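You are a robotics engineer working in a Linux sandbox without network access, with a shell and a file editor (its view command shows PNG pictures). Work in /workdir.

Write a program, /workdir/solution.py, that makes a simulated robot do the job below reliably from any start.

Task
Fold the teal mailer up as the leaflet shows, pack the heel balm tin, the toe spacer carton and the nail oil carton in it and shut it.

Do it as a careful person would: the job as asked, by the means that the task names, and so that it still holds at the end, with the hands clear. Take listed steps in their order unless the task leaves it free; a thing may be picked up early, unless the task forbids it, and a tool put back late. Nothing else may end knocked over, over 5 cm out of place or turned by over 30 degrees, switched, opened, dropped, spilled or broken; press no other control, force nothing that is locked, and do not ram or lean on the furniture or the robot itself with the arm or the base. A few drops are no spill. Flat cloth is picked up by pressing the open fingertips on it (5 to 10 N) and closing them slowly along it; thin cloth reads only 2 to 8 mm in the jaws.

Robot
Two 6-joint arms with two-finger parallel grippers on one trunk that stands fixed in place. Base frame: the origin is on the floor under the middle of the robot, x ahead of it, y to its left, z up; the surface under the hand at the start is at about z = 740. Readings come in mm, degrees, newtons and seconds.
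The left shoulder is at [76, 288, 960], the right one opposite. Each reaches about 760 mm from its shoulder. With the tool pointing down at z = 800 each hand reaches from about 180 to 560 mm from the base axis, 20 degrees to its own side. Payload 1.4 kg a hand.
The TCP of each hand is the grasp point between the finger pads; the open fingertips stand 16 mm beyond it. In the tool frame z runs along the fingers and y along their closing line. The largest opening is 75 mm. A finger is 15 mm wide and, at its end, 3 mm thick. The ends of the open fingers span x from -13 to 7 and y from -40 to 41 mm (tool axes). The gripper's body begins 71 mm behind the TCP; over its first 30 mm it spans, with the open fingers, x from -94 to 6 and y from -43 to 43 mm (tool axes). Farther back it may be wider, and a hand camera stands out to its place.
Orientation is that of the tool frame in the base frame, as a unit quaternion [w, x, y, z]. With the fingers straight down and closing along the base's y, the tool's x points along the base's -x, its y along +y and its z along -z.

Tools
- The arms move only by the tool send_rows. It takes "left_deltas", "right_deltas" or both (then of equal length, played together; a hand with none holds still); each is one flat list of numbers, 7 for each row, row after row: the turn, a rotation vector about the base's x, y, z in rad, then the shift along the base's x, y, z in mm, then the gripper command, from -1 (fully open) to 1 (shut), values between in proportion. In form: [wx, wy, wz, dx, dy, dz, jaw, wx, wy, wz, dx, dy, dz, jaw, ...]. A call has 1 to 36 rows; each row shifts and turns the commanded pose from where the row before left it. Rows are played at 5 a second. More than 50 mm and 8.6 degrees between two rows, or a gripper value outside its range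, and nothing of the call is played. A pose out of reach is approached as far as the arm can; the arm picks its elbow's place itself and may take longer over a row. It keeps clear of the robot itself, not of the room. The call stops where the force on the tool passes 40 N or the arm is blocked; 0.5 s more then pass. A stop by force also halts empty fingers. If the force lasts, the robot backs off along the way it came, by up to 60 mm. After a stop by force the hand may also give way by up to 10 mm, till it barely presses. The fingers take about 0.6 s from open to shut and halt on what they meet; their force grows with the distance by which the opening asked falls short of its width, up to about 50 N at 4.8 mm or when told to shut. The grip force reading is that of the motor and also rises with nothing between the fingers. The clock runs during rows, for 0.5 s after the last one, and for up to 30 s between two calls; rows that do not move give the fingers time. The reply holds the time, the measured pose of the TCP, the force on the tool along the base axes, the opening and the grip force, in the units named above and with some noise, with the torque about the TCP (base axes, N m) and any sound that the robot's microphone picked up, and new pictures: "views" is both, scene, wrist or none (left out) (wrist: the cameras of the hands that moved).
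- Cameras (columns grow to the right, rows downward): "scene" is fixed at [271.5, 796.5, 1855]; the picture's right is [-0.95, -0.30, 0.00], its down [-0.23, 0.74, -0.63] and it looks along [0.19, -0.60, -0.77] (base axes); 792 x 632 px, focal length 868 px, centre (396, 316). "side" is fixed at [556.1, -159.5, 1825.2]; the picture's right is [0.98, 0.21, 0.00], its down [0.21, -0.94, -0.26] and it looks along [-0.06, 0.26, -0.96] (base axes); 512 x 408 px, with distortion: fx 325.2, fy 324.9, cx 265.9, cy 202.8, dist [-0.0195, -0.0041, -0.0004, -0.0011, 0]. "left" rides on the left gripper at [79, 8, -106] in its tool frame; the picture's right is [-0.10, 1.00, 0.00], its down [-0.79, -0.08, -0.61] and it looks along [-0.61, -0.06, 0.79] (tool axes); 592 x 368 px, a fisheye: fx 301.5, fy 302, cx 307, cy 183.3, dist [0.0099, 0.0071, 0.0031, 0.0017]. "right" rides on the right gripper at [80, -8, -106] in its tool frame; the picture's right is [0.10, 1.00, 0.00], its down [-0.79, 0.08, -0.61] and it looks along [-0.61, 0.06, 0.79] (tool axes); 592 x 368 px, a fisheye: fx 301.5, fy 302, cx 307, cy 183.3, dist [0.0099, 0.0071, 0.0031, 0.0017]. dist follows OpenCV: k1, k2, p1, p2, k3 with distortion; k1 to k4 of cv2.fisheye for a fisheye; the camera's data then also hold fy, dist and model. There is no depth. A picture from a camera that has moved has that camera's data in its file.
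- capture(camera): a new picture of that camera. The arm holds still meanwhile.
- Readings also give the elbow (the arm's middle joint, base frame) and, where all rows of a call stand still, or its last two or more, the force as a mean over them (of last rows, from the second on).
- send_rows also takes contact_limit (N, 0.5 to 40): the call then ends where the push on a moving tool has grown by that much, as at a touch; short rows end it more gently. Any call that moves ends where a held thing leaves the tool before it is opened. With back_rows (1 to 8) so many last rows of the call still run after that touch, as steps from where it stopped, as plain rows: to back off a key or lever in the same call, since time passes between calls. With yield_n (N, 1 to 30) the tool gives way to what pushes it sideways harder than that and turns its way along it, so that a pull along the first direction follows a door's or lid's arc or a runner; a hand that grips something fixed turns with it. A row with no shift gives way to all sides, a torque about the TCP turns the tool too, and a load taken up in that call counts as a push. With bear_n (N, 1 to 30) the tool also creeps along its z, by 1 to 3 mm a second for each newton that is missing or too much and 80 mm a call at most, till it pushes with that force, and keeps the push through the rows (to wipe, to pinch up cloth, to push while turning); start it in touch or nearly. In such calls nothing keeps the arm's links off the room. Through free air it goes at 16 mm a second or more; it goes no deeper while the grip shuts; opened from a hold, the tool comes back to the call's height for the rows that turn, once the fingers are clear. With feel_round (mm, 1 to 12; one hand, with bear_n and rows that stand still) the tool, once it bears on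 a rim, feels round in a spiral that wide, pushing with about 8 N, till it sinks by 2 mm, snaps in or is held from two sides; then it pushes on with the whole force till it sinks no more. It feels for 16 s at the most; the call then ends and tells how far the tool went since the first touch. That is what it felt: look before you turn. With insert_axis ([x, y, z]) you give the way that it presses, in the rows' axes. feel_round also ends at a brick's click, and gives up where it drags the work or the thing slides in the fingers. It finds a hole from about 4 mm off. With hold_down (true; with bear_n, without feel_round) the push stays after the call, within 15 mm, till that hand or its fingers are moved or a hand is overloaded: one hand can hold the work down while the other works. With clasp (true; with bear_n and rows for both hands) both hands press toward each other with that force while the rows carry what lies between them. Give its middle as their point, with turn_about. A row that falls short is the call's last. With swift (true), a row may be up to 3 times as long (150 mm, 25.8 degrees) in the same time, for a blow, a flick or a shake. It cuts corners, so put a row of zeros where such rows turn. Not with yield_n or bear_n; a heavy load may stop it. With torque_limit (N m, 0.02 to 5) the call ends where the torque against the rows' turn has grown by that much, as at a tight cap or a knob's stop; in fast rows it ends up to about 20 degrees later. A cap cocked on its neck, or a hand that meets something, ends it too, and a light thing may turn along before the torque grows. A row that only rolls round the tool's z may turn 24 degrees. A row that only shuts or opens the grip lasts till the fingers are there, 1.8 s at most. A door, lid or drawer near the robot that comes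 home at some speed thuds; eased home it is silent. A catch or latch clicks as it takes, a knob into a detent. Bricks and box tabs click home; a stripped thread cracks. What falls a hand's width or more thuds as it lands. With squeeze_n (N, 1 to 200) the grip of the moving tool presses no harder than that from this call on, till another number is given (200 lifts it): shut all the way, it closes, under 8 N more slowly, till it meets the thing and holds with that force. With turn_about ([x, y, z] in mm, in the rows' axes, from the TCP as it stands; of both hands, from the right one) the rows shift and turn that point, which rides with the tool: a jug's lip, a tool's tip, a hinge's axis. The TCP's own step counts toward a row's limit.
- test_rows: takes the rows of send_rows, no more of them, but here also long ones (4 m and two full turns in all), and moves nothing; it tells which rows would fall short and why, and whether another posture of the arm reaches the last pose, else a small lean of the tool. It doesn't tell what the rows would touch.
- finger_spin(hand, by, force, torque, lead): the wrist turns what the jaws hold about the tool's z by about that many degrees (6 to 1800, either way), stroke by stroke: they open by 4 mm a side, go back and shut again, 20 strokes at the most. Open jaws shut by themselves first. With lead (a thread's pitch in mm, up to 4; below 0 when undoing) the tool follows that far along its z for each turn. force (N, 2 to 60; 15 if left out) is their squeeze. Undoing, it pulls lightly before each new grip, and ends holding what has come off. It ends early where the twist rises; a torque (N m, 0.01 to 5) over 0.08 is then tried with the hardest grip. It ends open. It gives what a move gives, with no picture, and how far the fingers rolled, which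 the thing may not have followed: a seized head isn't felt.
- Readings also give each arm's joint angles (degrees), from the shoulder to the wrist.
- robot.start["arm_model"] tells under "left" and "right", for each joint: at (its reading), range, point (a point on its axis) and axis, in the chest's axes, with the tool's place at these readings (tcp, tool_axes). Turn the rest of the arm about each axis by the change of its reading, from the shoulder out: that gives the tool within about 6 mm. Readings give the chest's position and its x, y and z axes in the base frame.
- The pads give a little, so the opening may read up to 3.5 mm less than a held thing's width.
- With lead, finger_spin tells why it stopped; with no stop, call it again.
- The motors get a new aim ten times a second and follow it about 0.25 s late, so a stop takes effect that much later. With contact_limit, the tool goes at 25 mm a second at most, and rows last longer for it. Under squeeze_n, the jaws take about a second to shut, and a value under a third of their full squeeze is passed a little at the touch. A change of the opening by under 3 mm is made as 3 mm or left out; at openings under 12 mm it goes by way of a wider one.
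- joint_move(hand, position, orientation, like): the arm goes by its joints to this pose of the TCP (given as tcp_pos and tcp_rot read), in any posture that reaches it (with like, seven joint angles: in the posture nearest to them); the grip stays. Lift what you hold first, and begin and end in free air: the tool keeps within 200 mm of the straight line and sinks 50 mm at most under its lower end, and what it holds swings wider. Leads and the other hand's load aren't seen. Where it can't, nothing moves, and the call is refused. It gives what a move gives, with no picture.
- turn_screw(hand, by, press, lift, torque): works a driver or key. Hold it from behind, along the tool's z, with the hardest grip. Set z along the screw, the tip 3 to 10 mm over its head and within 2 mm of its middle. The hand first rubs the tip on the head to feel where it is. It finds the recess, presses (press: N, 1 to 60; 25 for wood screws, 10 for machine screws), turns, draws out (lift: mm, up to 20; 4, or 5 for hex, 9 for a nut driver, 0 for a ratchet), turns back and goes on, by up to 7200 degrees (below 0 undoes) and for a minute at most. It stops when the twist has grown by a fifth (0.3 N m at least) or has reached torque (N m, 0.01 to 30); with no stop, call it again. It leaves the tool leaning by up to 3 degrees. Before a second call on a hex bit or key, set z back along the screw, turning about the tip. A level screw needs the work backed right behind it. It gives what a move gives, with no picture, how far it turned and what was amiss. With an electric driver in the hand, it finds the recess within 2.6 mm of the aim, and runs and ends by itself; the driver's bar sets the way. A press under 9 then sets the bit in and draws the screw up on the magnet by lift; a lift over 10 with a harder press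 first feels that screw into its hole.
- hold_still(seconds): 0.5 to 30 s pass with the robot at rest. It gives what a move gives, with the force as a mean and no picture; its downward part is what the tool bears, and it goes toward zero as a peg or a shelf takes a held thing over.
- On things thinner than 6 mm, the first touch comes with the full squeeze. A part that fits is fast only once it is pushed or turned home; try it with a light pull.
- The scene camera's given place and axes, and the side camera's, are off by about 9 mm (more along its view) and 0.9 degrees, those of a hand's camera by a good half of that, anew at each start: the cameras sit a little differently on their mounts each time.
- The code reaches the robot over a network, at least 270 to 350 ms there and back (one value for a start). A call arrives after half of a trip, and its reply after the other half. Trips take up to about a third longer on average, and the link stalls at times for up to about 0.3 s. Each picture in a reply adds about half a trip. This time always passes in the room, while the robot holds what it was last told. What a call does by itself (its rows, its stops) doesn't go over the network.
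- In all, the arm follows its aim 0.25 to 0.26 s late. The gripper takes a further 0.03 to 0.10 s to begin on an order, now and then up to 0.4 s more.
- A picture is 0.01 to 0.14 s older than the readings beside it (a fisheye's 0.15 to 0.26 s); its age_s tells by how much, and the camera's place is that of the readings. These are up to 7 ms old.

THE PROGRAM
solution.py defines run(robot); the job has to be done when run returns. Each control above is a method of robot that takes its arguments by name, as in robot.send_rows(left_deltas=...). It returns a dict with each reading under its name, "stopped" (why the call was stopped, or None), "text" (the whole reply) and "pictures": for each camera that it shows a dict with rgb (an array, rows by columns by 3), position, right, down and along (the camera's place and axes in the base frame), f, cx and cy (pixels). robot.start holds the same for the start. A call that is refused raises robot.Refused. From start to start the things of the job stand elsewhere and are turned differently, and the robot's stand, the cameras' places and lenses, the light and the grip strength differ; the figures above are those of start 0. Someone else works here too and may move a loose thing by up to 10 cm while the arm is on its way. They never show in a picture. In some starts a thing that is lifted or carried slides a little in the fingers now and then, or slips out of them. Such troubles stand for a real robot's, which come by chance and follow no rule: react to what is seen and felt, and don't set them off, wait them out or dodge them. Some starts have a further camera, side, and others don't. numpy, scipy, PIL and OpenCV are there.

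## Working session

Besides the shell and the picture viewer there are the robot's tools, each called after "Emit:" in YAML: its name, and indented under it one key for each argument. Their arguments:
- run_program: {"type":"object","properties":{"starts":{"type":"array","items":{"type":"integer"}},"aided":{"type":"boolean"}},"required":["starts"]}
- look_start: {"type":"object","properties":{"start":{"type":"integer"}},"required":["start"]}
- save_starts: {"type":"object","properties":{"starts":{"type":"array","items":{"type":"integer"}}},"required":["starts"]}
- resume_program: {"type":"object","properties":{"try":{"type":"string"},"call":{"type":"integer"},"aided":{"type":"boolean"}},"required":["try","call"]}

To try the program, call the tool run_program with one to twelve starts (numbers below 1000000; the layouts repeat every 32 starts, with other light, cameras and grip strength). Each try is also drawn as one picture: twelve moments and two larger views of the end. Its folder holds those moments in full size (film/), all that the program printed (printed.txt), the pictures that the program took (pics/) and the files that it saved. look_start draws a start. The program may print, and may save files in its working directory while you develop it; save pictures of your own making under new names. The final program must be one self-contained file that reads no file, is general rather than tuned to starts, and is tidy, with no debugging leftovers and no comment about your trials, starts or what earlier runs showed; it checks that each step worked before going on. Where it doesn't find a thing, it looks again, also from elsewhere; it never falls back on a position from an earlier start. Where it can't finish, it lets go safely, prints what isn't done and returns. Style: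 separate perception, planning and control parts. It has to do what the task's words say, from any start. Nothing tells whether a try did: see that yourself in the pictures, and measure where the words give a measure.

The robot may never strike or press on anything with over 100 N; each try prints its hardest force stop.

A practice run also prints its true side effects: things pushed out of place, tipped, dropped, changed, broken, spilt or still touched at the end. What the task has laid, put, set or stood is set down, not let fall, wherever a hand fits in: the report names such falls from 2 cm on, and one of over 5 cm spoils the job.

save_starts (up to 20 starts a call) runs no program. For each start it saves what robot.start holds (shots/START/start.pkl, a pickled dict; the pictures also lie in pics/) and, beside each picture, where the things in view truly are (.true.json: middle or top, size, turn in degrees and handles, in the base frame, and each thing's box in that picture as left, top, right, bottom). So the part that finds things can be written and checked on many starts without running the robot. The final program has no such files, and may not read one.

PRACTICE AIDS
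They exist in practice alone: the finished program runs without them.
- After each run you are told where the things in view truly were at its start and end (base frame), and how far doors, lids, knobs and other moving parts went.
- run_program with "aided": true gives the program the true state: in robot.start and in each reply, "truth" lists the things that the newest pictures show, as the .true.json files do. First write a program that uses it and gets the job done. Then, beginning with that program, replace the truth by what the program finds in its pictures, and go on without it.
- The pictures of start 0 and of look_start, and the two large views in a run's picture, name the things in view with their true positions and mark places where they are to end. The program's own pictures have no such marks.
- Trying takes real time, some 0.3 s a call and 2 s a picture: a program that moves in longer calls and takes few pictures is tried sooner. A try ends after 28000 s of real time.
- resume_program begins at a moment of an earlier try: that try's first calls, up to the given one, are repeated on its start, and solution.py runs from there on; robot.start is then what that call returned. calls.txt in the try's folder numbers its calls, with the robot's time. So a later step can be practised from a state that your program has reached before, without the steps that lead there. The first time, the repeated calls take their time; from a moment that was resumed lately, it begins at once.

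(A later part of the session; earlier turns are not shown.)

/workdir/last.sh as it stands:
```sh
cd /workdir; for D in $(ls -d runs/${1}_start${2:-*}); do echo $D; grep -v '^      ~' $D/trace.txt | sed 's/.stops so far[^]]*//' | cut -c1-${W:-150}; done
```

```bash
cd /workdir && cat src/70_job.py
```

```text
# ======================================================================
# The job: which step is due, and whether it has worked
# ======================================================================

LOOKOUTS = [vec(swing, *arm, 90, 0) for arm in ((5, 90, 82), (25, 65, 70)) for swing in (10, 45, -20)]
UPRIGHT, SQUARE_WING, BENT_TUCK = 72., 79., 46.
REACH = 685.


def sweep_postures(*values):
    return dict(zip(fold_front_ear.limits, values))


class Job:
    def __init__(self, hands):
        self.m, self.box = hands, hands.box
        self.toe = Item('toe spacer carton', 'orange', (38, 21), 17., 8.)
        self.nail = Item('nail oil carton', 'purple', (42, 15), 18., 8.)
        self.tin = Item('heel balm tin', 'green', (25, 25), 17., 10.)
        self.items, self.board = (self.toe, self.nail, self.tin), Item('board', 'wood', (120, 65), 8.)
        self.floorplan, self.stowed, self.count = None, {}, collections.Counter()

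    def steps(self):
        """The leaflet's steps: name, the test whether it is done, and what brings it nearer."""
        def folded(name, angle):
            return lambda: self.box[name] > angle

        yield 'find the things', lambda: self.floorplan is not None, self.survey
        yield 'fold up the front wall', folded('front', UPRIGHT), self.front_wall
        yield 'fold up the back wall', self.back_stands, self.back_wall
        for side in (1, -1):
            yield f'fold in the {FLANK[side]} ears', partial(self.ears_in, side), partial(self.side_wall, side)
        for side in (-1, 1):
            yield f'lock the {FLANK[side]} side wall', partial(self.locked, side), partial(self.side_wall, side)
        for item in self.items:
            yield f'pack the {item.name}', partial(self.packed, item), partial(self.pack, item)
        for side in (1, -1):
            yield f'bend the {FLANK[side]} wing', folded(FLANK[side] + ' wing', SQUARE_WING), partial(self.wing, side)
        yield 'bend the tuck', folded('tuck', BENT_TUCK), self.tuck
        yield 'shut the lid', self.is_shut, self.lid

    def work(self):
        """Goes through the steps in their order; gives the names of those that are not done."""
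        steps = list(self.steps())
        for number, (name, done, advance) in enumerate(steps):
            for _ in range(12):
                if done():
                    break
                try:
                    advance()
                    self.stand_back()
                except Trouble as trouble:
                    print(f'{name}: {trouble}')
                    self.recover()
            if not done():
                self.recover()
                return [step[0] for step in steps[number:]]
        return []

    def stand_back(self):
        """Parks the free hands and looks at the mailer, if need be also from elsewhere."""
        free = [hand for hand in SIDE if hand not in self.m.grips]
        for q in [PARK] + LOOKOUTS[:1]:
            for hand in free:
                self.m.park(hand, q)
            if self.m.observe(*SIDE):
                for item, place in self.stowed.items():
                    item.place = self.box.place + rz(self.box.place[2]) @ place
                return
        raise Trouble('the mailer is not seen')

    def recover(self):
        """Takes both hands off the mailer and looks at it."""
        m = self.m
        for _ in range(3):
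            try:
                m.relax()
                for hand in sorted(SIDE, key=lambda h: h in m.grips):
                    m.withdraw(hand)
                return self.stand_back()
            except Trouble as trouble:
                print(f'letting go: {trouble}')
                m.observe(*SIDE)

    def attempt(self, move, options, least):
        """Makes a move in the best way near one of the options, if that leaves enough room."""
        choice, room = tune(self.m, move, options)
        if room >= least:
            move(self.m, **choice)
        return room >= least

    def perform(self, move, *options, **fixed):
        if not self.attempt(move, [{**option, **fixed} for option in options or [{}]], -25.):
            raise Trouble('there is no room to ' + move.__name__.replace('_', ' '))

    def harder(self, name, first, step, last):
        """A value that grows each time the same fold has to be made again."""
        self.count[name] += 1
        return min(first + step * (self.count[name] - 1), last)

    # Finding things

    def survey(self):
        m = self.m
        self.stand_back()
        for item in self.items:
            if not self.locate(item):
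                raise Trouble(f'the {item.name} is not seen')
        self.find_board([item.place for item in self.items])
        near, _ = table_edge(m.pictures, m.sight.mean, self.box.place[0] - 50.)
        self.floorplan = Floorplan(near, max(np.vstack(self.box.outlines())[:, 0].max() + 25., 700.))

    def find_board(self, seeds):
        self.board.place, _ = find_thing(self.m.pictures, self.m.sight.mean, self.board, seeds, 25.)
        self.m.blocks = [self.board, *self.items]

    def spot(self, item):
        """Searches the latest pictures for an item; tells whether they show it."""
        pictures, state = self.m.pictures, self.m.sight.mean
        seeds = [(*spot, 0.) for spot in strongest_spots(pictures, state, item.colour, item.top, 32, 3)]
        place, agreement = find_thing(pictures, state, item, seeds, 12.)
        if agreement >= .2:
            self.note(item, place)
        return agreement >= .2

    def note(self, item, place):
        item.place = place
        self.stowed.pop(item, None)
        if self.box.locked and self.box.holds(item):
            item.top, self.stowed[item] = item.height + CARD, self.box.relative(place)
        else:
            on_board = self.floorplan is None or self.board.gap(frame_of(place)[1]) == 0.
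            item.top = item.height + self.board.top * on_board

    def locate(self, item):
        """Looks for an item, if need be also from elsewhere; tells whether it is seen."""
        for q in LOOKOUTS:
            if self.spot(item):
                return True
            self.m.park('right', q)
            self.m.observe('right')
        return self.spot(item)

    # Moving and holding the mailer

    def bring(self, station):
        """Slides the mailer toward the best place for a station; tells whether that was needed."""
        fuss = (.5 if self.m.grips else 1.2) * (1. + .25 * self.count[station])
        goal = self.floorplan.better_place(self.m, station, fuss)
        if goal is None or (np.abs(goal - self.box.place) < fuss * vec(8., 8., 3.)).all():
            return False
        self.count[station] += 1
        route = self.floorplan.route(self.m, goal)
        for hand in list(self.m.grips):
            if not self.attempt(slide, [dict(hand=hand, route=route)], -8.):
                self.free(hand)
            return True
        for count, least in ((8, 4.), (6, 4.), (4, 4.), (3, -10.)):
            options = [dict(hand=hand, camera=camera, along=along, route=route[:count])
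                       for along in (0, -55, 55) for camera in (1, -1) for hand in SIDE]
            if self.attempt(carry, options, least):
                return True
        raise Trouble('no hand can slide the mailer')

    def free(self, *hands):
        for hand in hands:
            release(self.m, hand)
            self.m.park(hand)

    # The folds

    def front_wall(self):
        if self.box['front'] < 14.:
            inset = (4., 1.5, 6.)[self.count['pry'] % 3]
            options = [dict(hand=hand, camera=camera, along=along, inset=inset)
                       for hand in SIDE for camera in (1, -1) for along in (-50, 50)]
            if self.attempt(pry_up, options, -3. * self.count['drag']):
                self.count['pry'] += 1
            else:
                self.drag()
        elif not self.bring(FOR_END_WALLS):
            self.perform(set_front_wall, hand='left', camera=1, angle=self.harder('front', 150., 5., 160.))

    def drag(self):
        _, y, yaw = self.box.place
        self.count['drag'] += 1
        goal = self.floorplan.better_place(self.m, Station((405, np.clip(y, 60, 260), yaw), (20, 80, .1)), -1.)
        self.perform(drag_blank, *(dict(hand=hand, camera=camera) for camera in (180, 90, 270) for hand in SIDE),
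                     route=self.floorplan.route(self.m, goal))

    def back_stands(self):
        return self.box['back'] > max(86.5 - 2. * self.count['back'], UPRIGHT)

    def back_wall(self):
        if 'right' not in self.m.grips:
            if self.bring(FOR_END_WALLS):
                return
            self.perform(pin_for_lid)
        if self.box['back'] + .6 * self.box['lid'] < 10.:
            return self.perform(lift_lid, push=self.harder('lift', 8., 1., 11.))
        self.perform(set_back_wall, angle=self.harder('back', 155., 3., 161.))
        self.free(*SIDE)

    def open_ears(self, side):
        return [end for end in ('front', 'back') if self.box[f'{FLANK[side]} {end} ear'] < UPRIGHT]

    def ears_in(self, side):
        return not self.open_ears(side)

    def locked(self, side):
        return FLANK[side] + ' outer' in self.box.locked

    def side_wall(self, side):
        hand, holder = FLANK[side], FLANK[-side]
        if self.m.clicks and self.box[hand + ' outer'] > 75. and self.box[hand + ' top'] + self.box[hand + ' inner'] > 160.:
            self.m.clicks = 0
            return note_locked(self.box, side)
        self.free(hand)
        if (side < 0 or holder not in self.m.grips) and self.bring(FOR_SIDE_WALLS):
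            return
        if holder not in self.m.grips:
            self.perform(hold, hand=holder, camera=-side, lean=30., along=-side * 63., tilt=11.)
        raised = self.box[hand + ' outer'] > 25.
        if not raised and self.open_ears(side):
            for end in self.open_ears(side):
                self.perform({'front': fold_front_ear, 'back': fold_back_ear}[end], side=side,
                             angle=self.harder((end, side), 159., 5., 169.))
        elif self.box['back'] < (86. if raised else 80.) - self.count['stand']:
            self.perform(stand_back_wall, side=side, push=self.harder('stand', 3.5, 1., 6.))
        else:
            self.perform(roll_side_wall if raised else raise_side_wall, side=side)

    def packed(self, item):
        return item in self.stowed

    def slot(self, item):
        """Where along the mailer an item goes: the cartons to the sides, the tin between them."""
        if item is not self.tin:
            return -53. if item is self.toe else 53.
        return np.mean([place[1] - np.sign(place[1]) * other.half[1] for other, place in self.stowed.items()])

    def pack(self, item):
        m, v = self.m, self.slot(item)
        facings = (-90, -135, 180) if item.round else (180,)
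        if m.load:
            self.perform(put_in, *(dict(facing=facing) for facing in facings), v=v)
        else:
            if self.bring(FOR_THE_LID):
                return
            if m.grips:
                return self.free(*SIDE)
            if not self.locate(item):
                raise Trouble(f'the {item.name} is not seen')
            self.find_board([self.board.place])
            if self.packed(item):
                return
            if np.linalg.norm((item.place - shoulder('right'))[:2]) > REACH and not self.count['board']:
                self.perform(draw_board, board=self.board)
                self.count['board'] += 1
                return
            self.perform(pack, *(dict(flip=flip, facing=facing, lean=lean) for facing in facings
                                 for lean in ((20, 38) if item.round else (38,))
                                 for flip in range(0, 360, 30 if item.round else 180)), item=item, v=v)
        self.note(item, self.box.place + rz(self.box.place[2]) @ (v * Y))
        m.blocks = [self.board, *self.items]
        self.stand_back()
        self.locate(item)

    def wing(self, side):
        if not self.bring(FOR_THE_LID):
            postures = sweep_postures(*{1: (3, 33, 220, -53, -15, 249), -1: (-1, 46, 144, -53, 27, 257)}[side])
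            self.perform(fold_wing, postures, side=side, camera=-side, angle=self.harder(('wing', side), 169., 3., 175.))

    def tuck(self):
        if not self.bring(FOR_THE_LID):
            self.perform(fold_tuck, side=-1, camera=-1, angle=self.harder('tuck', 115., 6., 127.))

    def lid(self):
        if self.box['lid'] < 68.:
            self.perform(lead_tuck_in, side=-1, camera=-1)
        else:
            self.perform(press_lid, dict(hand='right'), dict(hand='left'))
            self.count['press'] += 1

    def is_shut(self):
        return self.count['press'] > 0 and self.box['lid'] > 79. and self.box['tuck'] > 75.
```

```bash
cd /workdir && cat src/56_moves2.py && cat src/60_control.py
```

```text
class Load:
    """An item between the right hand's fingers; `flip` is the camera's azimuth in the item's frame."""

    def __init__(self, item, flip, lean, tilt):
        self.item, self.flip, self.lean, self.tilt = item, flip, lean, tilt
        self.width = 2 * item.half[1]

    def way(self, spot, azimuth, more_lean=0., more_tilt=0., **more):
        """The waypoint at which the lowest corner of the fingertips is level with a spot between them."""
        lean, tilt = self.lean + more_lean, self.tilt + more_tilt
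        return Way(spot + .5 * self.width * abs(sin(tilt)) * Z, leaning(azimuth, lean, tilt),
                   vec(7. * np.tanh(self.lean / 5.), 0., 16.), **more)

    def check(self, m):
        m.check_grip('right', self.width - 6., self.width + 5.)


def pick_up(m, load, skew):
    item = load.item

    def gripping(height, **more):
        return load.way(height * Z, load.flip + skew, frame=item.place, **more)

    m.reach('right', gripping(item.top + 45., opening=min(load.width + 30., OPEN)))
    m.look_at(item)
    m.blocks = [block for block in m.blocks if block is not item]
    m.move('right', gripping(item.top + 12.), gripping(item.bottom + 2., step=6.), Way(force=-3 * Z), still=1)
    m.move('right', Way(opening=load.width + 12., rows=2), Way(opening=load.width, shut=True), still=6,
           squeeze=item.squeeze)
    load.check(m)
    m.load = load
    m.move('right', Way(force=NO_FORCE), gripping(item.bottom + 20., step=8.), gripping(item.top + 45.))


def set_down(m, spot, rise, *axes, frame=None):
    load = m.load

    def over(height, **more):
        return load.way(spot + height * Z, *axes, frame=frame, **more)

    m.reach('right', over(rise, shut=True))
    m.look('right')
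    load.check(m)
    m.move('right', over(rise - 10.), over(25., step=15.), over(2., step=6.), Way(force=-3 * Z), still=1)
    m.load = None
    m.move('right', Way(force=-Z, opening=load.width + 8., shut=False, rows=3), over(25., force=NO_FORCE, step=8.),
           over(rise))


@tunable(u=(-12, -4, 10), shift=(-3, 0, 3), swing=(-12, 0, 12), more_lean=(-12, -4, 12), more_tilt=(-15, 0, 15))
def put_in(m, v, facing, u, shift, swing, more_lean, more_tilt):
    """Sets the load down on the mailer's base, with the camera toward the azimuth `facing`."""
    set_down(m, vec(u, v + shift, CARD), 95., facing + swing, more_lean, more_tilt)


@tunable(lean=(-15, 38, 49), tilt=(-9, 0, 9), skew=(-8, 0, 8), **put_in.limits)
def pack(m, item, flip, lean, tilt, skew, **placing):
    pick_up(m, Load(item, flip, lean, tilt), skew)
    put_in(m, **placing)


@tunable(along=(-90, 0, 90), across=(-40, 0, 40), lean=(0, 30, 42))
def draw_board(m, board, along, across, lean):
    """Draws the board a little toward the right shoulder, for an item that lies out of reach."""
    home = unit((shoulder('right') - board.place) * (X + Y)) @ rz(m.box.place[2])
    spot = m.box.relative(board.place + rz(board.place[2]) @ vec(along, across, 0.)) * (X + Y) + board.top * Z
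    press_down(m, 'right', spot, leaning(np.degrees(np.arctan2(home[1], home[0])), lean, 0.), 40., 7.)
    m.move('right', Way(spot + 28 * home, force=3 * home - 7 * Z, step=5.), still=1)
    lift_off(m, 'right')


def clamping(m, name, spot, approach, camera, folds, **more):
    """The waypoint with a finger on each face of a panel, both pointing to an azimuth of the flat blank."""
    R, p = (part[INDEX[name]] for part in panel_frames(m.box.folded(folds).angles))
    y, z = camera * R[:, 2], R @ heading(approach)
    return Way(R @ vec(*spot, 0.) + p, np.c_[np.cross(y, z), y, z], TIP, folds=folds, **more)


def hold_tuck(m, side, camera, lean, along):
    """Clamps the upright tuck; gives the function for the waypoints that move it."""
    def holding(folds, **more):
        return clamping(m, 'tuck', (274., side * along), 180. + side * lean, side * camera, folds, **more)

    hand, grip = FLANK[side], holding({})
    m.reach(hand, Way(grip.at - 62 * grip.R[:, 2], grip.R, TIP, 50., touch={'tuck': ANYHOW, 'lid': ANYHOW}))
    m.look(hand)
    grip = holding({})
    m.move(hand, Way(grip.at - 50 * grip.R[:, 2], grip.R), Way(grip.at, step=12.), Way(opening=4., rows=4),
           Way(shut=True), still=2, squeeze=HARDEST_GRIP)
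    m.check_grip(hand, .3, 9.)
    m.move(hand, holding({'lid': 0., 'tuck': 0.}, force=-6 * Z))
    return holding


@tunable(lean=(0, 50, 65), along=(25, 52, 68), **sweep_limits((1, 40, 200), (-53, 0, 252)))
def fold_wing(m, side, camera, lean, along, angle, **postures):
    """One hand holds the lid by its tuck, the other folds a wing so far over that it stays square."""
    hold_tuck(m, -side, camera, lean, along)
    spot = vec(196., side * 133.)
    sweep(m, side, FLANK[side] + ' wing', (spot, spot), 170., angle, postures, brace=.5)
    m.park(FLANK[side])
    open_and_leave(m, FLANK[-side], 40., 62.)
    m.park(FLANK[-side])


@tunable(lean=(-20, 50, 60), along=(-30, -17, 50), lid=(-22, -22, -8))
def fold_tuck(m, side, camera, lean, along, lid, angle):
    """Turns the clamped tuck over while bearing down on the mailer through the lid."""
    hand, holding = FLANK[side], hold_tuck(m, side, camera, lean, along)
    m.move(hand, *(holding({'tuck': a, 'lid': lid * min(a / 30., 1.)}, force=-10 * Z)
                   for a in np.linspace(0., angle, 9)), still=2)
    rest = rest_after(angle)
    m.move(hand, *(holding({'tuck': a, 'lid': lid * (a - rest) / (angle - rest)}, force=-8 * Z)
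                   for a in np.linspace(angle, rest, 5)[1:]))
    open_and_leave(m, hand, 40., 62.)


def crease_moment(angle, rest):
    """What it takes, in N mm, to hold the lid's or the tuck's crease at an angle."""
    return 25. + 3.9 * (angle - max(rest, rest_after(angle)))


@tunable(lean=(-15, 22, 35), along=(-45, 22, 45), first_tilt=(5, 40, 40), stop_u=(-10, 13, 25), stop_v=(0, 48, 50),
         stop_camera=(40, 159, 200))
def lead_tuck_in(m, side, camera, lean, along, first_tilt, stop_u, stop_v, stop_camera):
    """One finger leads the tuck into the mailer, which the other hand stops; the second follows on the lid."""
    hand, other = FLANK[side], FLANK[-side]
    fork, wide, rest = Fork('front', camera, lean, 0.), 34., m.box['tuck']

    def leading(lid, tuck, tilt, share=1.):
        folds = {'lid': lid, 'tuck': tuck}
        box = m.box.folded(folds)
        spot, normal = box.on_panel('tuck', 276., along)
        arms = [spot - box.on_panel('lid', u, along)[0] for u in (124.7, 244.)]
        fx, fz = np.linalg.solve([(arm[2], -arm[0]) for arm in arms],
                                 [-crease_moment(lid, 0.), -crease_moment(tuck, rest)])
        return Way(spot - CARD / 2 * normal, fork.axes(tilt), fork.outer(wide), wide, folds=folds,
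                   force=share * vec(fx, 0., fz), step=10.)

    def pressing(lid, tuck, tilt, opening, force):
        folds = {'lid': lid, 'tuck': tuck}
        spot, normal = m.box.folded(folds).on_panel('lid', 224., along)
        return Way(spot - CARD / 2 * normal, fork.axes(tilt), fork.inner(opening), opening, folds=folds,
                   force=force * normal, step=6.)

    first = leading(m.box['lid'], rest, first_tilt, 0.)
    m.reach(hand, Way(first.at + 35 * Z, first.R, first.point, wide, touch={'tuck': ANYHOW, 'lid': ANYHOW}))
    m.look(hand)
    lid, rest = m.box['lid'], m.box['tuck']
    m.move(hand, leading(lid, rest, first_tilt, 0.), leading(lid + .2 * (46. - lid), rest + 12., first_tilt),
           leading(lid + .55 * (46. - lid), rest + 20., (first_tilt + 40.) / 2), leading(46., rest + 26., 40.))
    R = posture(stop_u, -side * stop_v, -side * stop_camera)

    def stop():
        return m.box.on_panel('back', 110., along)[0] + CARD / 2 * X

    m.reach(other, Way(stop() + 25 * X + 30 * Z, R, tip_corner(R, -X), 0., touch={'back': FROM_OUTSIDE}))
    m.look(other)
    m.move(other, Way(stop() + 20 * X), Way(stop() + 2 * X, step=6.))
    m.move(hand, leading(53., 102., 50.), leading(57., 118., 56.), brace=1.)
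    m.move(hand, leading(64., 120., 57.), leading(70., 114., 55.), brace=1.)
    m.move(hand, pressing(74., 104., 35., wide, 3.), pressing(80., 98., 20., 45., 4.), brace=1.)
    m.move(other, Way(stop() + 25 * X + 30 * Z))
    m.move(hand, pressing(85., 94., 20., 45., 5.), still=1)
    lift_off(m, hand)


@tunable(v=(-45, 0, 45), lean_u=(-40, -10, 30), lean_v=(-40, 0, 40), camera=(60, 180, 300))
def press_lid(m, hand, v, lean_u, lean_v, camera):
    """Presses the lid down until it is level with the walls."""
    def pushing(lid, force):
        return fingertip_on(m, 'lid', 226., v, {'lid': lid, 'tuck': 180. - lid}, posture(lean_u, lean_v, camera),
                            force, step=6.)

    first = pushing(m.box['lid'], 0.)
    m.reach(hand, Way(first.at + 35 * Z, first.R, first.point, 0., touch={'lid': ANYHOW, 'tuck': ANYHOW}))
    m.look(hand)
    m.move(hand, pushing(m.box['lid'], 0.), pushing(90., 8.), still=2)
    m.push_home(hand, -Z, 24.)
    m.check_home(hand, -Z, 'the lid')
    lift_off(m, hand)
# ======================================================================
# Control: the real arms
# ======================================================================

JOINT_FRICTION = vec(.3, .65, .45, .3, .4, .4)           # degrees of lag
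FLEX = 0.25                                              # mm per N that the readings don't show
HARDEST_GRIP = 200.


def row_between(last, command):
    p, R, jaw = command
    return np.r_[np.radians(turn_of(R @ last[1].T)), p - last[0], jaw]


class Hands(Mover):
    """Moves the soft arms along waypoints, making up for friction, load and offsets."""

    def __init__(self, robot, sight):
        super().__init__(Mailer(FOR_SIDE_WALLS.ideal), {}, [])
        self.robot, self.sight, self.reading = robot, sight, robot.start
        self.commanded, self.aim, self.lag, self.trim = {}, {}, {}, {}
        self.clicks, self.touched, self.pictures = 0, False, []
        for hand in SIDE:
            self.start_afresh(hand)

    def first_look(self):
        self.pictures = [Picture(camera, self.reading['pictures'][camera], self.reading) for camera in MOUNT]
        for picture in self.pictures[1:]:
            self.sight.calibrate_mount(picture)
        self.sight.update(self.pictures, self.box, True)
        self.restate()

    def read_pose(self, hand):
        return tool_pose(self.reading, hand)

    def read_joints(self, hand):
        return inverse(hand, *self.read_pose(hand))[0]

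    def start_afresh(self, hand):
        """Takes the measured pose for the commanded one."""
        self.commanded[hand] = self.read_pose(hand)
        self.aim[hand] = self.read_joints(hand)
        self.lag[hand], self.trim[hand] = np.zeros(6), np.zeros(6)
        self.stance[hand] = free_way(hand, self.aim[hand] + self.sight.offsets[hand],
                                     self.reading[hand + '_width'])

    def restate(self):
        """Brings the stances in line with what is now known of the joints' offsets."""
        for hand, way in self.stance.items():
            *_, p, way.R = forward(hand, self.aim[hand] + self.sight.offsets[hand])
            way.at = p + way.R @ way.point

    def command_for(self, hand, q, jaw, push=0.):
        """The pose and grip to command for the arm to get to the true joint angles q."""
        aim = q - self.sight.offsets[hand]
        self.lag[hand] = np.clip(self.lag[hand] + 3. * (aim - self.aim[hand]),
                                 -JOINT_FRICTION, JOINT_FRICTION)
        self.aim[hand] = aim
        asked = np.clip(aim + self.lag[hand] + self.trim[hand] + push, JOINT_LOW + .3, JOINT_HIGH - .3)
        return *forward(hand, asked)[4:], jaw

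    def in_rows(self, commands):
        """Each hand's list of commands, filled in so that one row leads from each to the next."""
        filled, last = {hand: [] for hand in commands}, dict(self.commanded)
        for poses in zip(*commands.values()):
            rows = {hand: row_between(last[hand], pose) for hand, pose in zip(commands, poses)}
            count = 1 + int(max(max(np.linalg.norm(row[:3]) / .146, np.linalg.norm(row[3:6]) / 48.) for row in rows.values()))
            for hand, row in rows.items():
                p, R, *_ = last[hand]
                filled[hand] += [(p + share * row[3:6], rotation(share * np.degrees(row[:3])) @ R, row[6])
                                 for share in np.arange(1., count + 1.) / count]
                last[hand] = filled[hand][-1]
        return filled

    def play(self, commands, options):
        """One call.  Gives how many commands were played, and by how much each hand fell short of the last."""
        deltas = {hand + '_deltas': np.ravel(list(map(row_between, [self.commanded[hand]] + poses, poses[:36]))).tolist()
                  for hand, poses in commands.items()}
        self.reading = self.robot.send_rows(**deltas, views='none', **options)
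        text, stopped = self.reading['text'], self.reading['stopped']
        self.clicks += text.count('click')
        short = {hand: float(mm) for hand, mm in re.findall(r'(left|right) hand out of reach.*short by ([\d.]+)', text)}
        last_row = re.search(r'row (\d+)', text) if stopped or short else None
        count = int(last_row.group(1)) if last_row else 36
        self.commanded.update({hand: poses[:count][-1][:2] for hand, poses in commands.items()})
        return count, short

    def send(self, commands, **options):
        """Plays commands.  A slight shortfall, or card that slides out of the fingers, is no reason to break off."""
        mishaps = 0
        while any(commands.values()):
            commands = self.in_rows(commands)
            count, short = self.play(commands, options)
            stopped = self.reading['stopped']
            mishaps += bool(stopped or short)
            commands = {hand: poses[count:] for hand, poses in commands.items()}
            if mishaps > 6 or max(short.values(), default=0.) > 20. or stopped and (self.load or 'left the tool' not in stopped):
                for hand in SIDE if stopped else short:
                    self.start_afresh(hand)
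                if stopped and 'left the tool' in stopped:
                    self.load = None
                raise Trouble(f"the {' and '.join(commands)} arm was stopped: {stopped or 'out of reach'}")
            if stopped:
                length = max(map(len, commands.values()))
                again = {hand: [(*self.commanded[hand], self.jaw(hand))] for hand in SIDE}
                commands = {hand: again[hand] + commands.get(hand, again[hand] * length) for hand in SIDE}
            for hand in SIDE if stopped else short:
                self.commanded[hand] = self.read_pose(hand)

    def move(self, hand, *ways, still=0, squeeze=None, brace=0.):
        """With brace, the other hand meets that share of the level push as it comes."""
        commands, forces, self.touched = {hand: []}, [], True
        for way in ways:
            track, _ = self.advance(hand, way)
            postures, _ = inverse(hand, track.p, track.R)
            pushes = wind_up(hand, postures, track.point, track.force)
            commands[hand] += [self.command_for(hand, q, self.jaw(hand, opening), push)
                               for q, push, opening in zip(postures, pushes, track.opening)]
            forces += list(track.force)
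        if brace:
            other = OTHER[hand]
            way, q = self.stance[other], self.aim[other] + self.sight.offsets[other]
            pushes = wind_up(other, q[None], way.point[None], way.force - brace * np.array(forces) * (X + Y))
            commands[other] = [self.command_for(other, q, self.jaw(other), push) for push in pushes]
        self.send({h: c + c[-1:] * still for h, c in commands.items()},
                  **({'squeeze_n': squeeze} if squeeze else {}))

    def jaw(self, hand, opening=None):
        way = self.stance[hand]
        opening = way.opening if opening is None else opening
        return 1. if way.shut else float(np.clip(1. - 2. * opening / OPEN, -1., 1.))

    def travel(self, hand, goal):
        """Goes through free air to a full waypoint."""
        q_to, _ = inverse(hand, goal.tcp(), goal.R)
        route = free_route(self, hand, self.aim[hand] + self.sight.offsets[hand], q_to,
                           max(goal.opening, self.stance[hand].opening), 45. * bool(self.load))
        self.stance[hand] = goal
        commands = []
        for a, b in zip(route, route[1:]):
            fine = a + np.linspace(0., 1., 9)[:, None] * (b - a)
            *_, p, R = forward(hand, fine)
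            count = max(8. * np.linalg.norm(np.diff(p, axis=0), axis=1).max() / 42.,
                        8. * max(np.linalg.norm(turn_of(m)) for m in R[1:] @ transposed(R[:-1])) / 7.6)
            for share in np.arange(1., int(count) + 2.) / (int(count) + 1.):
                commands.append(self.command_for(hand, a + share * (b - a), self.jaw(hand)))
        self.send({hand: commands + commands[-1:] * 2})
        if np.abs(self.aim[hand] - self.read_joints(hand)).max() > 1.5:
            self.send({hand: commands[-1:] * 3})
        error = np.clip(self.aim[hand] - self.read_joints(hand), -1.5, 1.5)
        self.trim[hand] += error - np.clip(error, -.3, .3)

    def reach(self, hand, way):
        self.travel(hand, way.following(free_way(hand, PARK, self.stance[hand].opening), self.box.place))

    def is_at(self, hand, q):
        return np.abs(self.aim[hand] + self.sight.offsets[hand] - q).max() < 6.

    def park(self, hand, q=PARK):
        goal = free_way(hand, q, self.stance[hand].opening)
        goal.shut = self.stance[hand].shut
        if not self.is_at(hand, q):
            self.travel(hand, goal)

    def relax(self):
        for hand in sorted(SIDE, key=lambda h: h in self.grips):
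            if self.stance[hand].force.any():
                self.move(hand, Way(force=NO_FORCE), still=1)

    def withdraw(self, hand):
        """Lets go of the mailer and backs away; an item stays in the fingers."""
        if self.is_at(hand, PARK):
            return
        width = self.reading[hand + '_width']
        self.grips.pop(hand, None)
        if hand == 'right' and self.load and abs(width - self.load.width) > 7.:
            self.load = None
        if hand == 'right' and self.load:
            self.stance[hand].shut = True
        elif .3 < width < 24. or self.stance[hand].shut:
            self.move(hand, Way(opening=min(width + 24., OPEN), shut=False, rows=4))
        back_away(self, **tune(self, back_away, [dict(hand=hand)], trials=40)[0])

    def shortfall(self, hand):
        """From where the hand's tool point truly is to where it is to be."""
        way = self.stance[hand]
        *_, p, R = forward(hand, self.read_joints(hand) + self.sight.offsets[hand])
        return way.at - (p + R @ way.point - FLEX * way.force)

    def push_home(self, hand, direction, most=14.):
        """Pushes harder until the tool point has got as far as it is to go in this direction."""
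        turn, _ = frame_of(self.box.place)
        for _ in range(7):
            missing = self.shortfall(hand) @ turn @ direction
            force = self.stance[hand].force @ turn
            if missing < 1. or force @ direction >= most:
                break
            self.move(hand, Way(force=force + direction * min(0.4 * missing + .3, 3.)), still=1)

    def check_home(self, hand, direction, name):
        missing = self.shortfall(hand) @ frame_of(self.box.place)[0] @ direction
        if missing > 5.:
            raise Trouble(f'{name} stops {missing:.0f} mm short')

    def until_clicks(self, count, attempts):
        """Hands out the attempts until so many clicks have been heard since the last time."""
        for attempt in attempts:
            if self.clicks >= count:
                break
            yield attempt
        if self.clicks < count:
            raise Trouble('the tabs do not click home')
        self.clicks = 0

    def check_grip(self, hand, low, high):
        width = self.reading[hand + '_width']
        if not low <= width <= high:
            raise Trouble(f'the {hand} fingers stand {width:.0f} mm apart, not {low:.0f} to {high:.0f}')

    def imagine(self, folds):
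        pass

    def photograph(self, *cameras):
        return [Picture(camera, self.robot.capture(camera=camera)['pictures'][camera], self.reading)
                for camera in cameras]

    def observe(self, *hands):
        """Takes new pictures and finds the mailer in them; tells whether they show it."""
        self.pictures = self.photograph('scene', *hands)
        seen = self.sight.update(self.pictures, self.box, self.touched)
        self.touched = not seen
        self.restate()
        return seen

    def look(self, hand):
        """The last look before a hand touches the mailer."""
        expected = self.box.place
        if not self.observe(hand):
            raise Trouble('the mailer is not seen')
        check_unmoved('mailer', expected, self.box.place)

    def look_at(self, item):
        """The last look before the right hand takes an item."""
        pictures, expected = self.photograph('right'), item.place
        self.sight.prepare(pictures)
        self.restate()
        place, agreement = find_thing(pictures, self.sight.mean, item, [expected], 10., 6. * (not item.round))
        if agreement < .2:
            raise Trouble(f'the {item.name} is not where it was')
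        item.place = place
        check_unmoved(item.name, expected, place)


def check_unmoved(name, expected, found):
    if np.linalg.norm((found - expected)[:2]) > 25. or abs(wrap(found[2] - expected[2])) > 10.:
        raise Trouble(f'the {name} has moved')
```

```bash
cd /workdir && W=170 sh last.sh 053 4 | sed -n '/pack the toe/,$p' | head -150
```

```text
# pack the toe spacer carton @293 t=662 real=1530
 = slide Rtab=17@0/9 right [400 85 3]
   TEXT 294 []
   [297] look lr 0.90 moved[-6 -2 -0] [404 66 0] err [-10 17 3]  
# pack the toe spacer carton @297 t=669 real=1557
   TEXT 298 []
   TEXT 299 []
   TEXT 300 []
   TEXT 301 []
   TEXT 302 []
   TEXT 303 []
   TEXT 304 []
   [307] look lr 0.91 moved[12 -31 10] [413 33 10] err [-7 20 3]  
# pack the toe spacer carton @307 t=687 real=1596
 = carry Rik=12@0/25 lean=10 along=0 tilt=13 left camera=1 [400 85 3]
   TEXT 308 []
   [310] look l 0.87 [413 33 10] err [-8 20 3]  
   TEXT 311 []
   TEXT 312 []
   TEXT 313 []
   TEXT 314 []
   TEXT 315 []
   TEXT 316 []
   TEXT 317 []
   [320] look lr 0.93 [405 62 0] err [-9 21 2]  
# pack the toe spacer carton @320 t=712 real=1640
   [320] spot True toe  [506 -147 -47] top 25 q 0.44 true [507 -174 756] -49.0 tilt 0
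   board [507 -153 -316] q 0.45 [505 -176 744] -49.0
 = pack Rblk=6@3/22 lean=25 tilt=6 skew=-8 u=-4 shift=1 swing=-2 more_lean=1 more_tilt=5 flip=0 facing=180 v=-53 
   TEXT 321 []
   TEXT 322 []
   [323] look_at toe  [509 -152 -45] top 25 q 0.60 true [507 -174 756] -49.0 tilt 0
   TEXT 324 []
   TEXT 325 []
   TEXT 326 []
   TEXT 327 []
   [329] look r 0.92 [405 62 -0] err [-8 20 3]  
   TEXT 330 []
   TEXT 331 []
   TEXT 332 []
   [335] look lr 0.94 [405 62 0] err [-8 21 3]  
   [335] spot True toe  [393 28 188] top 20 q 0.44 true [396 6 751] -180.0 tilt 0
   [338] look lr 0.95 [405 62 0] err [-7 21 3]  
# pack the nail oil carton @338 t=752 real=1703
   [338] spot True nail [563 -103 -28] top 26 q 0.27 true [564 -125 757] -44.0 tilt 0
   board [509 -152 -316] q 0.44 [505 -176 744] -49.0
 = pack Rbox=10@3/22 lean=26 tilt=-3 skew=8 u=-7 shift=-0 swing=-0 more_lean=-1 more_tilt=-12 flip=180 facing=180 v=53 
   TEXT 339 []
   TEXT 340 []
   [341] look_at nail [567 -98 -41] top 26 q 0.60 true [564 -125 757] -44.0 tilt 0
pack the nail oil carton: the nail oil carton has moved
   TEXT 342 []
   TEXT 343 []
   [346] look lr 0.94 [405 62 0] err [-7 22 3]  
# pack the nail oil carton @346 t=770 real=1721
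   [346] spot True nail [565 -100 -39] top 26 q 0.28 true [564 -125 757] -44.0 tilt 0
   board [509 -152 -496] q 0.43 [505 -176 744] -49.0
 = pack Rbox=4@17/22 lean=17 tilt=8 skew=-8 u=-9 shift=0 swing=-5 more_lean=4 more_tilt=-12 flip=0 facing=180 v=53 
   TEXT 347 []
   TEXT 348 []
   [349] look_at nail [559 -95 -41] top 26 q 0.57 true [564 -125 757] -44.0 tilt 0
   TEXT 350 []
   TEXT 351 []
   TEXT 352 []
   TEXT 353 []
   [355] look r 0.91 [403 67 -0] err [-7 21 3]  
   TEXT 356 []
   TEXT 357 []
   TEXT 358 []
   [361] look lr 0.94 [402 67 -0] err [-7 22 3]  
   [361] spot True nail [378 145 180] top 21 q 0.33 true [385 124 752] 177.0 tilt 0
   [364] look lr 0.93 [402 67 -0] err [-7 22 3]  
# pack the heel balm tin @364 t=812 real=1790
   [364] spot True heel [455 -203 15] top 25 q 0.43 true [447 -228 756] -54.0 tilt 0
   board [510 -152 -495] q 0.49 [505 -176 744] -49.0
 = pack Rbox=9@18/23 lean=23 tilt=-2 skew=0 u=-2 shift=0 swing=0 more_lean=-3 more_tilt=0 flip=240 facing=-90 v=4 
   TEXT 365 []
   [366] look_at heel [454 -207 15] top 25 q 0.67 true [447 -228 756] -54.0 tilt 0
   TEXT 367 []
   TEXT 368 []
   TEXT 369 []
   TEXT 370 []
   [372] look r 0.74 [402 67 -0] err [-6 21 3]  
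   TEXT 373 []
   TEXT 374 []
   TEXT 375 []
   [378] look lr 0.93 [402 67 0] err [-6 22 3]  
   [378] spot True heel [393 97 35] top 20 q 0.57 true [400 75 752] -37.0 tilt 0
   [381] look lr 0.93 [402 67 0] err [-6 22 3]  
# bend the left wing @381 t=852 real=1852
 = fold_wing Rik=8@0/31 lean=65 along=51 first_u=2 first_v=33 first_camera=217 last_u=-54 last_v=-15 last_camera=249 side=1 camera=-1  
   TEXT 382 []
   [384] look r 0.81 [402 67 0] err [-6 22 3]  
   TEXT 385 []
   TEXT 386 []
   TEXT 387 []
   [389] look l 0.90 [403 68 0] err [-7 21 2] li=-4(-0) tu=4(+3) 
   TEXT 390 []
   TEXT 391 []
   TEXT 392 []
   TEXT 393 []
   TEXT 394 []
   TEXT 395 []
   [398] look lr 0.96 [398 66 -2] err [-6 21 3] li=-12(+1) LW=91(-1) 
# bend the right wing @398 t=897 real=1946
 = fold_wing Lik=6@0/41 lean=50 along=46 first_u=6 first_v=51 first_camera=124 last_u=-55 last_v=25 last_camera=254 side=-1 camera=1 a 
   TEXT 399 []
   [401] look l 0.94 [398 66 -2] err [-6 20 3]  
   TEXT 402 []
   TEXT 403 []
   TEXT 404 []
   [406] look r 0.90 [398 66 -2] err [-5 20 3] li=-0(-0) tu=1(-1) 
   TEXT 407 []
   TEXT 408 []
   TEXT 409 []
   TEXT 410 []
   TEXT 411 []
   TEXT 412 []
   [415] look lr 0.95 [396 68 -2] err [-5 21 3] li=-7(+2) 
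# bend the tuck @415 t=946 real=2055
 = fold_tuck Rik=10@15/25 lean=51 along=-19 lid=-22 side=-1 camera=-1 angle=115 
   TEXT 416 []
   [418] look r 0.74 [396 68 -2] err [-6 21 3] RW=91(+0) 
   TEXT 419 []
   TEXT 420 []
   TEXT 421 []
   TEXT 422 []
   TEXT 423 []
   TEXT 424 []
   TEXT 425 []
   [428] look lr 0.94 [390 68 -2] err [-5 21 3] tu=61(-0) 
# shut the lid @428 t=978 real=2118
 = lead_tuck_in Rtrunk=11@15/26 lean=22 along=22 first_tilt=40 stop_u=13 stop_v=48 stop_camera=159 side=-1 camera=-1 
   TEXT 429 []
   [431] look r 0.87 [390 68 -2] err [-5 21 3]  
   TEXT 432 []
   TEXT 433 []
   [435] look l 0.91 [391 68 -2] err [-4 19 3] li=38(-1) tu=93(-1) 
   TEXT 436 []
   TEXT 437 []
   TEXT 438 []
   TEXT 439 []
   TEXT 440 []
   TEXT 441 []
   TEXT 442 []
   TEXT 443 []
   TEXT 444 []
   [447] look lr 0.93 moved[66 -23 15] [455 40 12] err [-2 23 3] tu=65(+0) 
# shut the lid @447 t=1019 real=2197
 = lead_tuck_in Lbox=14@10/24 lean=22 along=22 first_tilt=40 stop_u=13 stop_v=48 stop_camera=159 side=-1 camera=-1 
```

```bash
cd /workdir && cat src/30_mailer.py && cat src/44_things.py
```

```text
# ======================================================================
# Model of the mailer
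# ======================================================================

CARD = 2.8
HALF_DEPTH, HALF_WIDTH, WALL = 61.5, 103., 63.2
FLANK = {1: 'left', -1: 'right'}


class Panel:
    """A flat part of the blank; it folds up about a crease on its parent."""

    def __init__(self, name, parent, crease, inward, corners):
        self.name, self.parent = name, parent
        self.crease = vec(*crease, 0.)
        self.inward = inward
        self.axis = np.cross(Z, heading(inward))
        self.corners = np.c_[np.array(corners, float), np.zeros(len(corners))]


def blank_panels():
    def mirrored(corners):
        return [(u, -v) for u, v in corners[::-1]]

    def rectangle(u0, u1, v0, v1):
        return [(u0, v0), (u1, v0), (u1, v1), (u0, v1)]

    rounded = [(283 + 18 * cos(a), 69.5 + 18 * sin(a)) for a in (0, 45, 90)]
    ear = [(64.5, 99.8), (122.7, 99.8), (120.5, 134), (106.5, 158), (68, 158), (64.5, 154)]
    wing = [(128, 91.8), (236, 91.8), (218, 146.5), (178, 146.5), (158, 134), (140, 119), (130, 104)]
    inner = [(-58.5, 173.1), (58.5, 173.1), (55.5, 234.7), (-55.5, 234.7)]
    panels = [
        Panel('base', None, (0, 0), 0, rectangle(-61.5, 61.5, -103, 103)),
        Panel('front', 'base', (-61.5, 0), 0, rectangle(-124.7, -61.5, -99.8, 99.8)),
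        Panel('back', 'base', (61.5, 0), 180, rectangle(61.5, 124.7, -99.8, 99.8)),
        Panel('lid', 'back', (124.7, 0), 180, rectangle(124.7, 244, -91.8, 91.8)),
        Panel('tuck', 'lid', (244, 0), 180, [(244, -87.5)] + mirrored(rounded) + rounded + [(244, 87.5)])]
    for s, flank in FLANK.items():
        for name, parent, v, corners in (
                ('front ear', 'front', 99.8, [(-u, v) for u, v in ear[::-1]]),
                ('back ear', 'back', 99.8, ear),
                ('outer', 'base', 103., rectangle(-62.5, 62.5, 103, 166.4)),
                ('top', flank + ' outer', 166.4, rectangle(-58.5, 58.5, 166.4, 173.1)),
                ('inner', flank + ' top', 173.1, inner),
                ('wing', 'lid', 91.8, wing)):
            panels.append(Panel(f'{flank} {name}', parent, (0, s * v), -90 * s,
                                corners if s > 0 else mirrored(corners)))
    return panels


PANELS = blank_panels()
INDEX = {panel.name: i for i, panel in enumerate(PANELS)}


def panel_borders():
    """Outward normals and offsets of the borders of each panel, padded to eight."""
    normals, offsets = np.zeros((len(PANELS), 8, 3)), np.zeros((len(PANELS), 8))
    for i, panel in enumerate(PANELS):
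        n = unit(np.cross(np.roll(panel.corners, -1, 0) - panel.corners, Z))
        normals[i, :len(n)], offsets[i, :len(n)] = n, (n * panel.corners).sum(1)
    return normals, offsets


BORDER_NORMALS, BORDER_OFFSETS = panel_borders()


def panel_frames(angles):
    """Rotation and shift of each panel in the mailer's frame, for (stacks of) crease angles."""
    R = np.zeros(angles.shape + (3, 3))
    p = np.zeros(angles.shape + (3,))
    R[..., 0, :, :], p[..., 0, :] = np.eye(3), CARD / 2 * Z
    for i, panel in enumerate(PANELS[1:], 1):
        axis = int(np.argmax(np.abs(panel.axis)))
        fold = axis_rotation(axis, angles[..., i] * panel.axis[axis])
        up = INDEX[panel.parent]
        R[..., i, :, :] = R[..., up, :, :] @ fold
        p[..., i, :] = p[..., up, :] + apply(R[..., up, :, :], panel.crease - fold @ panel.crease)
    return R, p


def offsets_from_panels(points, frames):
    """How far points (n, m, 3) lie beside each panel, and how far before its inner face."""
    R, p = frames
    planes = np.concatenate([BORDER_NORMALS @ transposed(R), R[..., None, :, 2]], 2)
    offsets = apply(planes, p)
    offsets[..., :8] += BORDER_OFFSETS
    n = len(points)
    heights = planes.reshape(n, -1, 3).astype('f') @ transposed(points).astype('f')
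    heights = heights.reshape(n, len(PANELS), 9, -1) - offsets[..., None].astype('f')
    return np.maximum(heights[:, :, :8].max(2), 0.), heights[:, :, 8]


class Mailer:
    """Where the mailer stands, (x, y, yaw), and how far each crease is folded."""

    def __init__(self, place, angles=None, locked=()):
        self.place = np.array(place, float)
        self.angles = np.zeros(len(PANELS)) if angles is None else np.array(angles, float)
        self.locked = dict(locked)

    def __getitem__(self, name):
        return self.angles[INDEX[name]]

    def __setitem__(self, name, angle):
        self.angles[INDEX[name]] = angle

    def moved(self, place):
        return Mailer(place, self.angles, self.locked)

    def folded(self, folds):
        other = self.moved(self.place)
        for name, angle in folds.items():
            other[name] = angle
        return other

    def lock(self, folds):
        """Notes that tabs now keep these creases at these angles."""
        self.locked.update(folds)
        self.angles = self.folded(folds).angles

    def relative(self, place):
        """A place on the table in the mailer's frame."""
        return (place - self.place) @ rz(self.place[2])

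    def holds(self, thing):
        return bool((np.abs(self.relative(thing.place)[:2]) < (HALF_DEPTH - 10., HALF_WIDTH - 15.)).all())

    def in_line(self, name):
        """A panel and those of its flaps that are not yet folded."""
        return [name] + [p.name for p in PANELS if p.parent == name and abs(self[p.name]) < 20.]

    def on_panel(self, name, u, v):
        """A point of the flat blank as it now stands, and the way that folds its panel on."""
        R, p = panel_frames(self.angles)
        i = INDEX[name]
        return R[i] @ vec(u, v, 0.) + p[i], R[i][:, 2]

    def outlines(self):
        """The corners of each panel in the robot's frame."""
        R, p = panel_frames(self.angles)
        turn, origin = frame_of(self.place)
        return [(panel.corners @ R[i].T + p[i]) @ turn.T + origin for i, panel in enumerate(PANELS)]




# ======================================================================
# Perception: the table, the board and the things on it
# ======================================================================

def top_view(picture, state, image, xs, ys, height):
    """An image of a picture as it lies on a level plane (rows along x), and where it is in sight."""
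    points = np.stack(np.broadcast_arrays(xs[:, None], ys, TABLE_Z + height), -1)
    pixels = picture.project(state, points.reshape(-1, 3)).reshape(len(xs), len(ys), 2)
    return picture.sample(image, pixels), picture.sample(picture.hidden, pixels, 1.) < .1


def colour_share(picture, colour):
    """How much each pixel looks like a named colour, from 0 to 1."""
    if colour == 'teal':
        return tealness(picture.shades)
    red, green, blue = np.moveaxis(np.log(picture.rgb + 5.), 2, 0)
    r, b = red - green, blue - green
    if colour == 'white':
        return (1. - ramp(np.hypot(r, b), .09, .2)) * ramp(green, 3.4, 4.)
    if colour == 'wood':
        return ramp(np.minimum(1.6 * r, -b), .1, .18) * (1. - ramp(r, .3, .45))
    return {'orange': ramp(np.minimum(r, -b), .24, .44), 'purple': ramp(np.minimum(1.5 * r, b), .1, .35),
            'green': ramp(np.minimum(-r, -1.6 * b), .17, .35)}[colour]


def strongest_spots(pictures, state, colour, height, size, count):
    """The places on the table with the most of a colour within a square of some size."""
    xs, ys = np.arange(140., 800., 4.), np.arange(-720., 620., 4.)
    total, seen = 0., 0.
    for picture in pictures:
        share, in_sight = top_view(picture, state, colour_share(picture, colour), xs, ys, height)
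        total, seen = total + share * in_sight, seen + in_sight
    density = cv2.blur((total / (seen + .5)).astype('f'), (size // 4, size // 4))
    spots = []
    for _ in range(count):
        i, j = np.unravel_index(np.argmax(density), density.shape)
        spots.append((xs[i], ys[j]))
        cv2.circle(density, (int(j), int(i)), size // 3, 0., -1)
    return spots


def surface_points(thing):
    """Points on and around a thing (its top at z = 0): place, the way it faces, and the weights
    with which the thing's own colour there, and anything but wood or teal, speak for it."""
    def spread(half, count):
        return np.linspace(1. - half, half - 1., count)

    long, wide = thing.half
    if long == wide:
        rings = [(r * heading(a), r) for r in (8., 15., 19., 22., 26., 28.) for a in np.arange(0., 360., 300. / r)]
        return map(np.array, zip(*((point, Z, (1., .4) if r < long else (-1., -.47)) for point, r in rings)))
    rim = [(vec(x, s * wide, 0.), s * Y) for s in (1, -1) for x in spread(long, 15)]
    rim += [(vec(s * long, y, 0.), s * X) for s in (1, -1) for y in spread(wide, 8)]
    if thing.colour == 'wood':
        points = [(point + step * out, Z, (-np.sign(step), 0.)) for point, out in rim for step in (-9., -3., 3., 9.)]
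        return map(np.array, zip(*points))
    points = [(vec(x, y, 0.), Z, (1. if y > .42 * wide else -1., .4)) for x in spread(long, 13) for y in spread(wide, 10)]
    for point, out in rim:
        for step in (1.5, 4.):
            points += [(point + step * out, -out, (-.5, -.6)), (point + step * out - thing.height * Z, out, (-.5, -.6))]
        if out[1] >= 0.:
            points += [(point - share * thing.height * Z, out, (.7, 0.)) for share in (.1, .5, .9)]
    return map(np.array, zip(*points))


def find_thing(pictures, state, thing, seeds, doubt, turn_doubt=100.):
    """Fits a thing's faces to the colours in the pictures: its place, and the share of it that agrees."""
    points, normals, weights = surface_points(thing)
    evidence = []
    for picture in pictures:
        ground = np.maximum(colour_share(picture, 'wood'), colour_share(picture, 'teal'))
        layers = np.dstack([colour_share(picture, thing.colour), .5 - ground, np.ones_like(ground)])
        hidden = np.maximum(picture.hidden, picture.behind_mailer(state, thing.top))
        evidence.append(layers * (1. - hidden)[..., None])

    def agreement(places):
        turn = rz(places[:, 2])
        world = points @ transposed(turn) + np.c_[places[:, :2], np.full(len(places), TABLE_Z + thing.top)][:, None]
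        gained = possible = 0.
        for picture, image in zip(pictures, evidence):
            facing = ramp((unit(picture.pose(state)[1] - world) * (normals @ transposed(turn))).sum(2), 0., .2)
            values = picture.sample(image, picture.project(state, world)) * facing[..., None]
            gained += (values[..., :2] * weights).sum((1, 2))
            possible += values[..., 2] @ (np.maximum(weights[:, 0], 0.) + .5 * np.abs(weights[:, 1]))
        return gained, possible

    random = np.random.default_rng(0)
    places, scale = np.array(seeds, float), vec(doubt, doubt, turn_doubt)
    for count in (500, 300, 200, 150, 150, 100, 100, 100, 100):
        varied = np.resize(places, (count, 3)) + random.normal(0., 1., (count, 3)) * scale
        places = np.vstack([places, varied])
        places = places[np.argsort(-agreement(places)[0])[:count // 12]]
        scale *= (.62, .62, .5 if scale[2] > 4. else .7)
    gained, possible = agreement(places[:1])
    return places[0], gained[0] / (possible[0] + 30.)


def table_edge(pictures, state, behind):
    """The x of the table's near edge, which is nearer than `behind`: a straight step from grey to anything else."""
    xs, ys = np.arange(110., behind, 2.), np.arange(-420., 480., 6.)
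    support = np.zeros(len(xs) - 6)
    for picture in pictures:
        light, in_sight = top_view(picture, state, np.log(picture.rgb + 10.), xs, ys, 0.)
        grey = top_view(picture, state, colour_share(picture, 'white'), xs, ys, 0.)[0]
        teal = top_view(picture, state, colour_share(picture, 'teal'), xs, ys, 0.)[0]
        step = ramp(np.linalg.norm(light[6:] - light[:-6], axis=2), .08, .3) * ramp(light[6:, :, 1], 4.3, 4.7)
        votes = step * grey[6:] * (1. - teal[:-6]) * in_sight[6:] * in_sight[:-6]
        support += np.convolve(votes.sum(1), np.ones(5) / 5, 'same')
    return xs[3:-3][np.argmax(support)], support.max()
```

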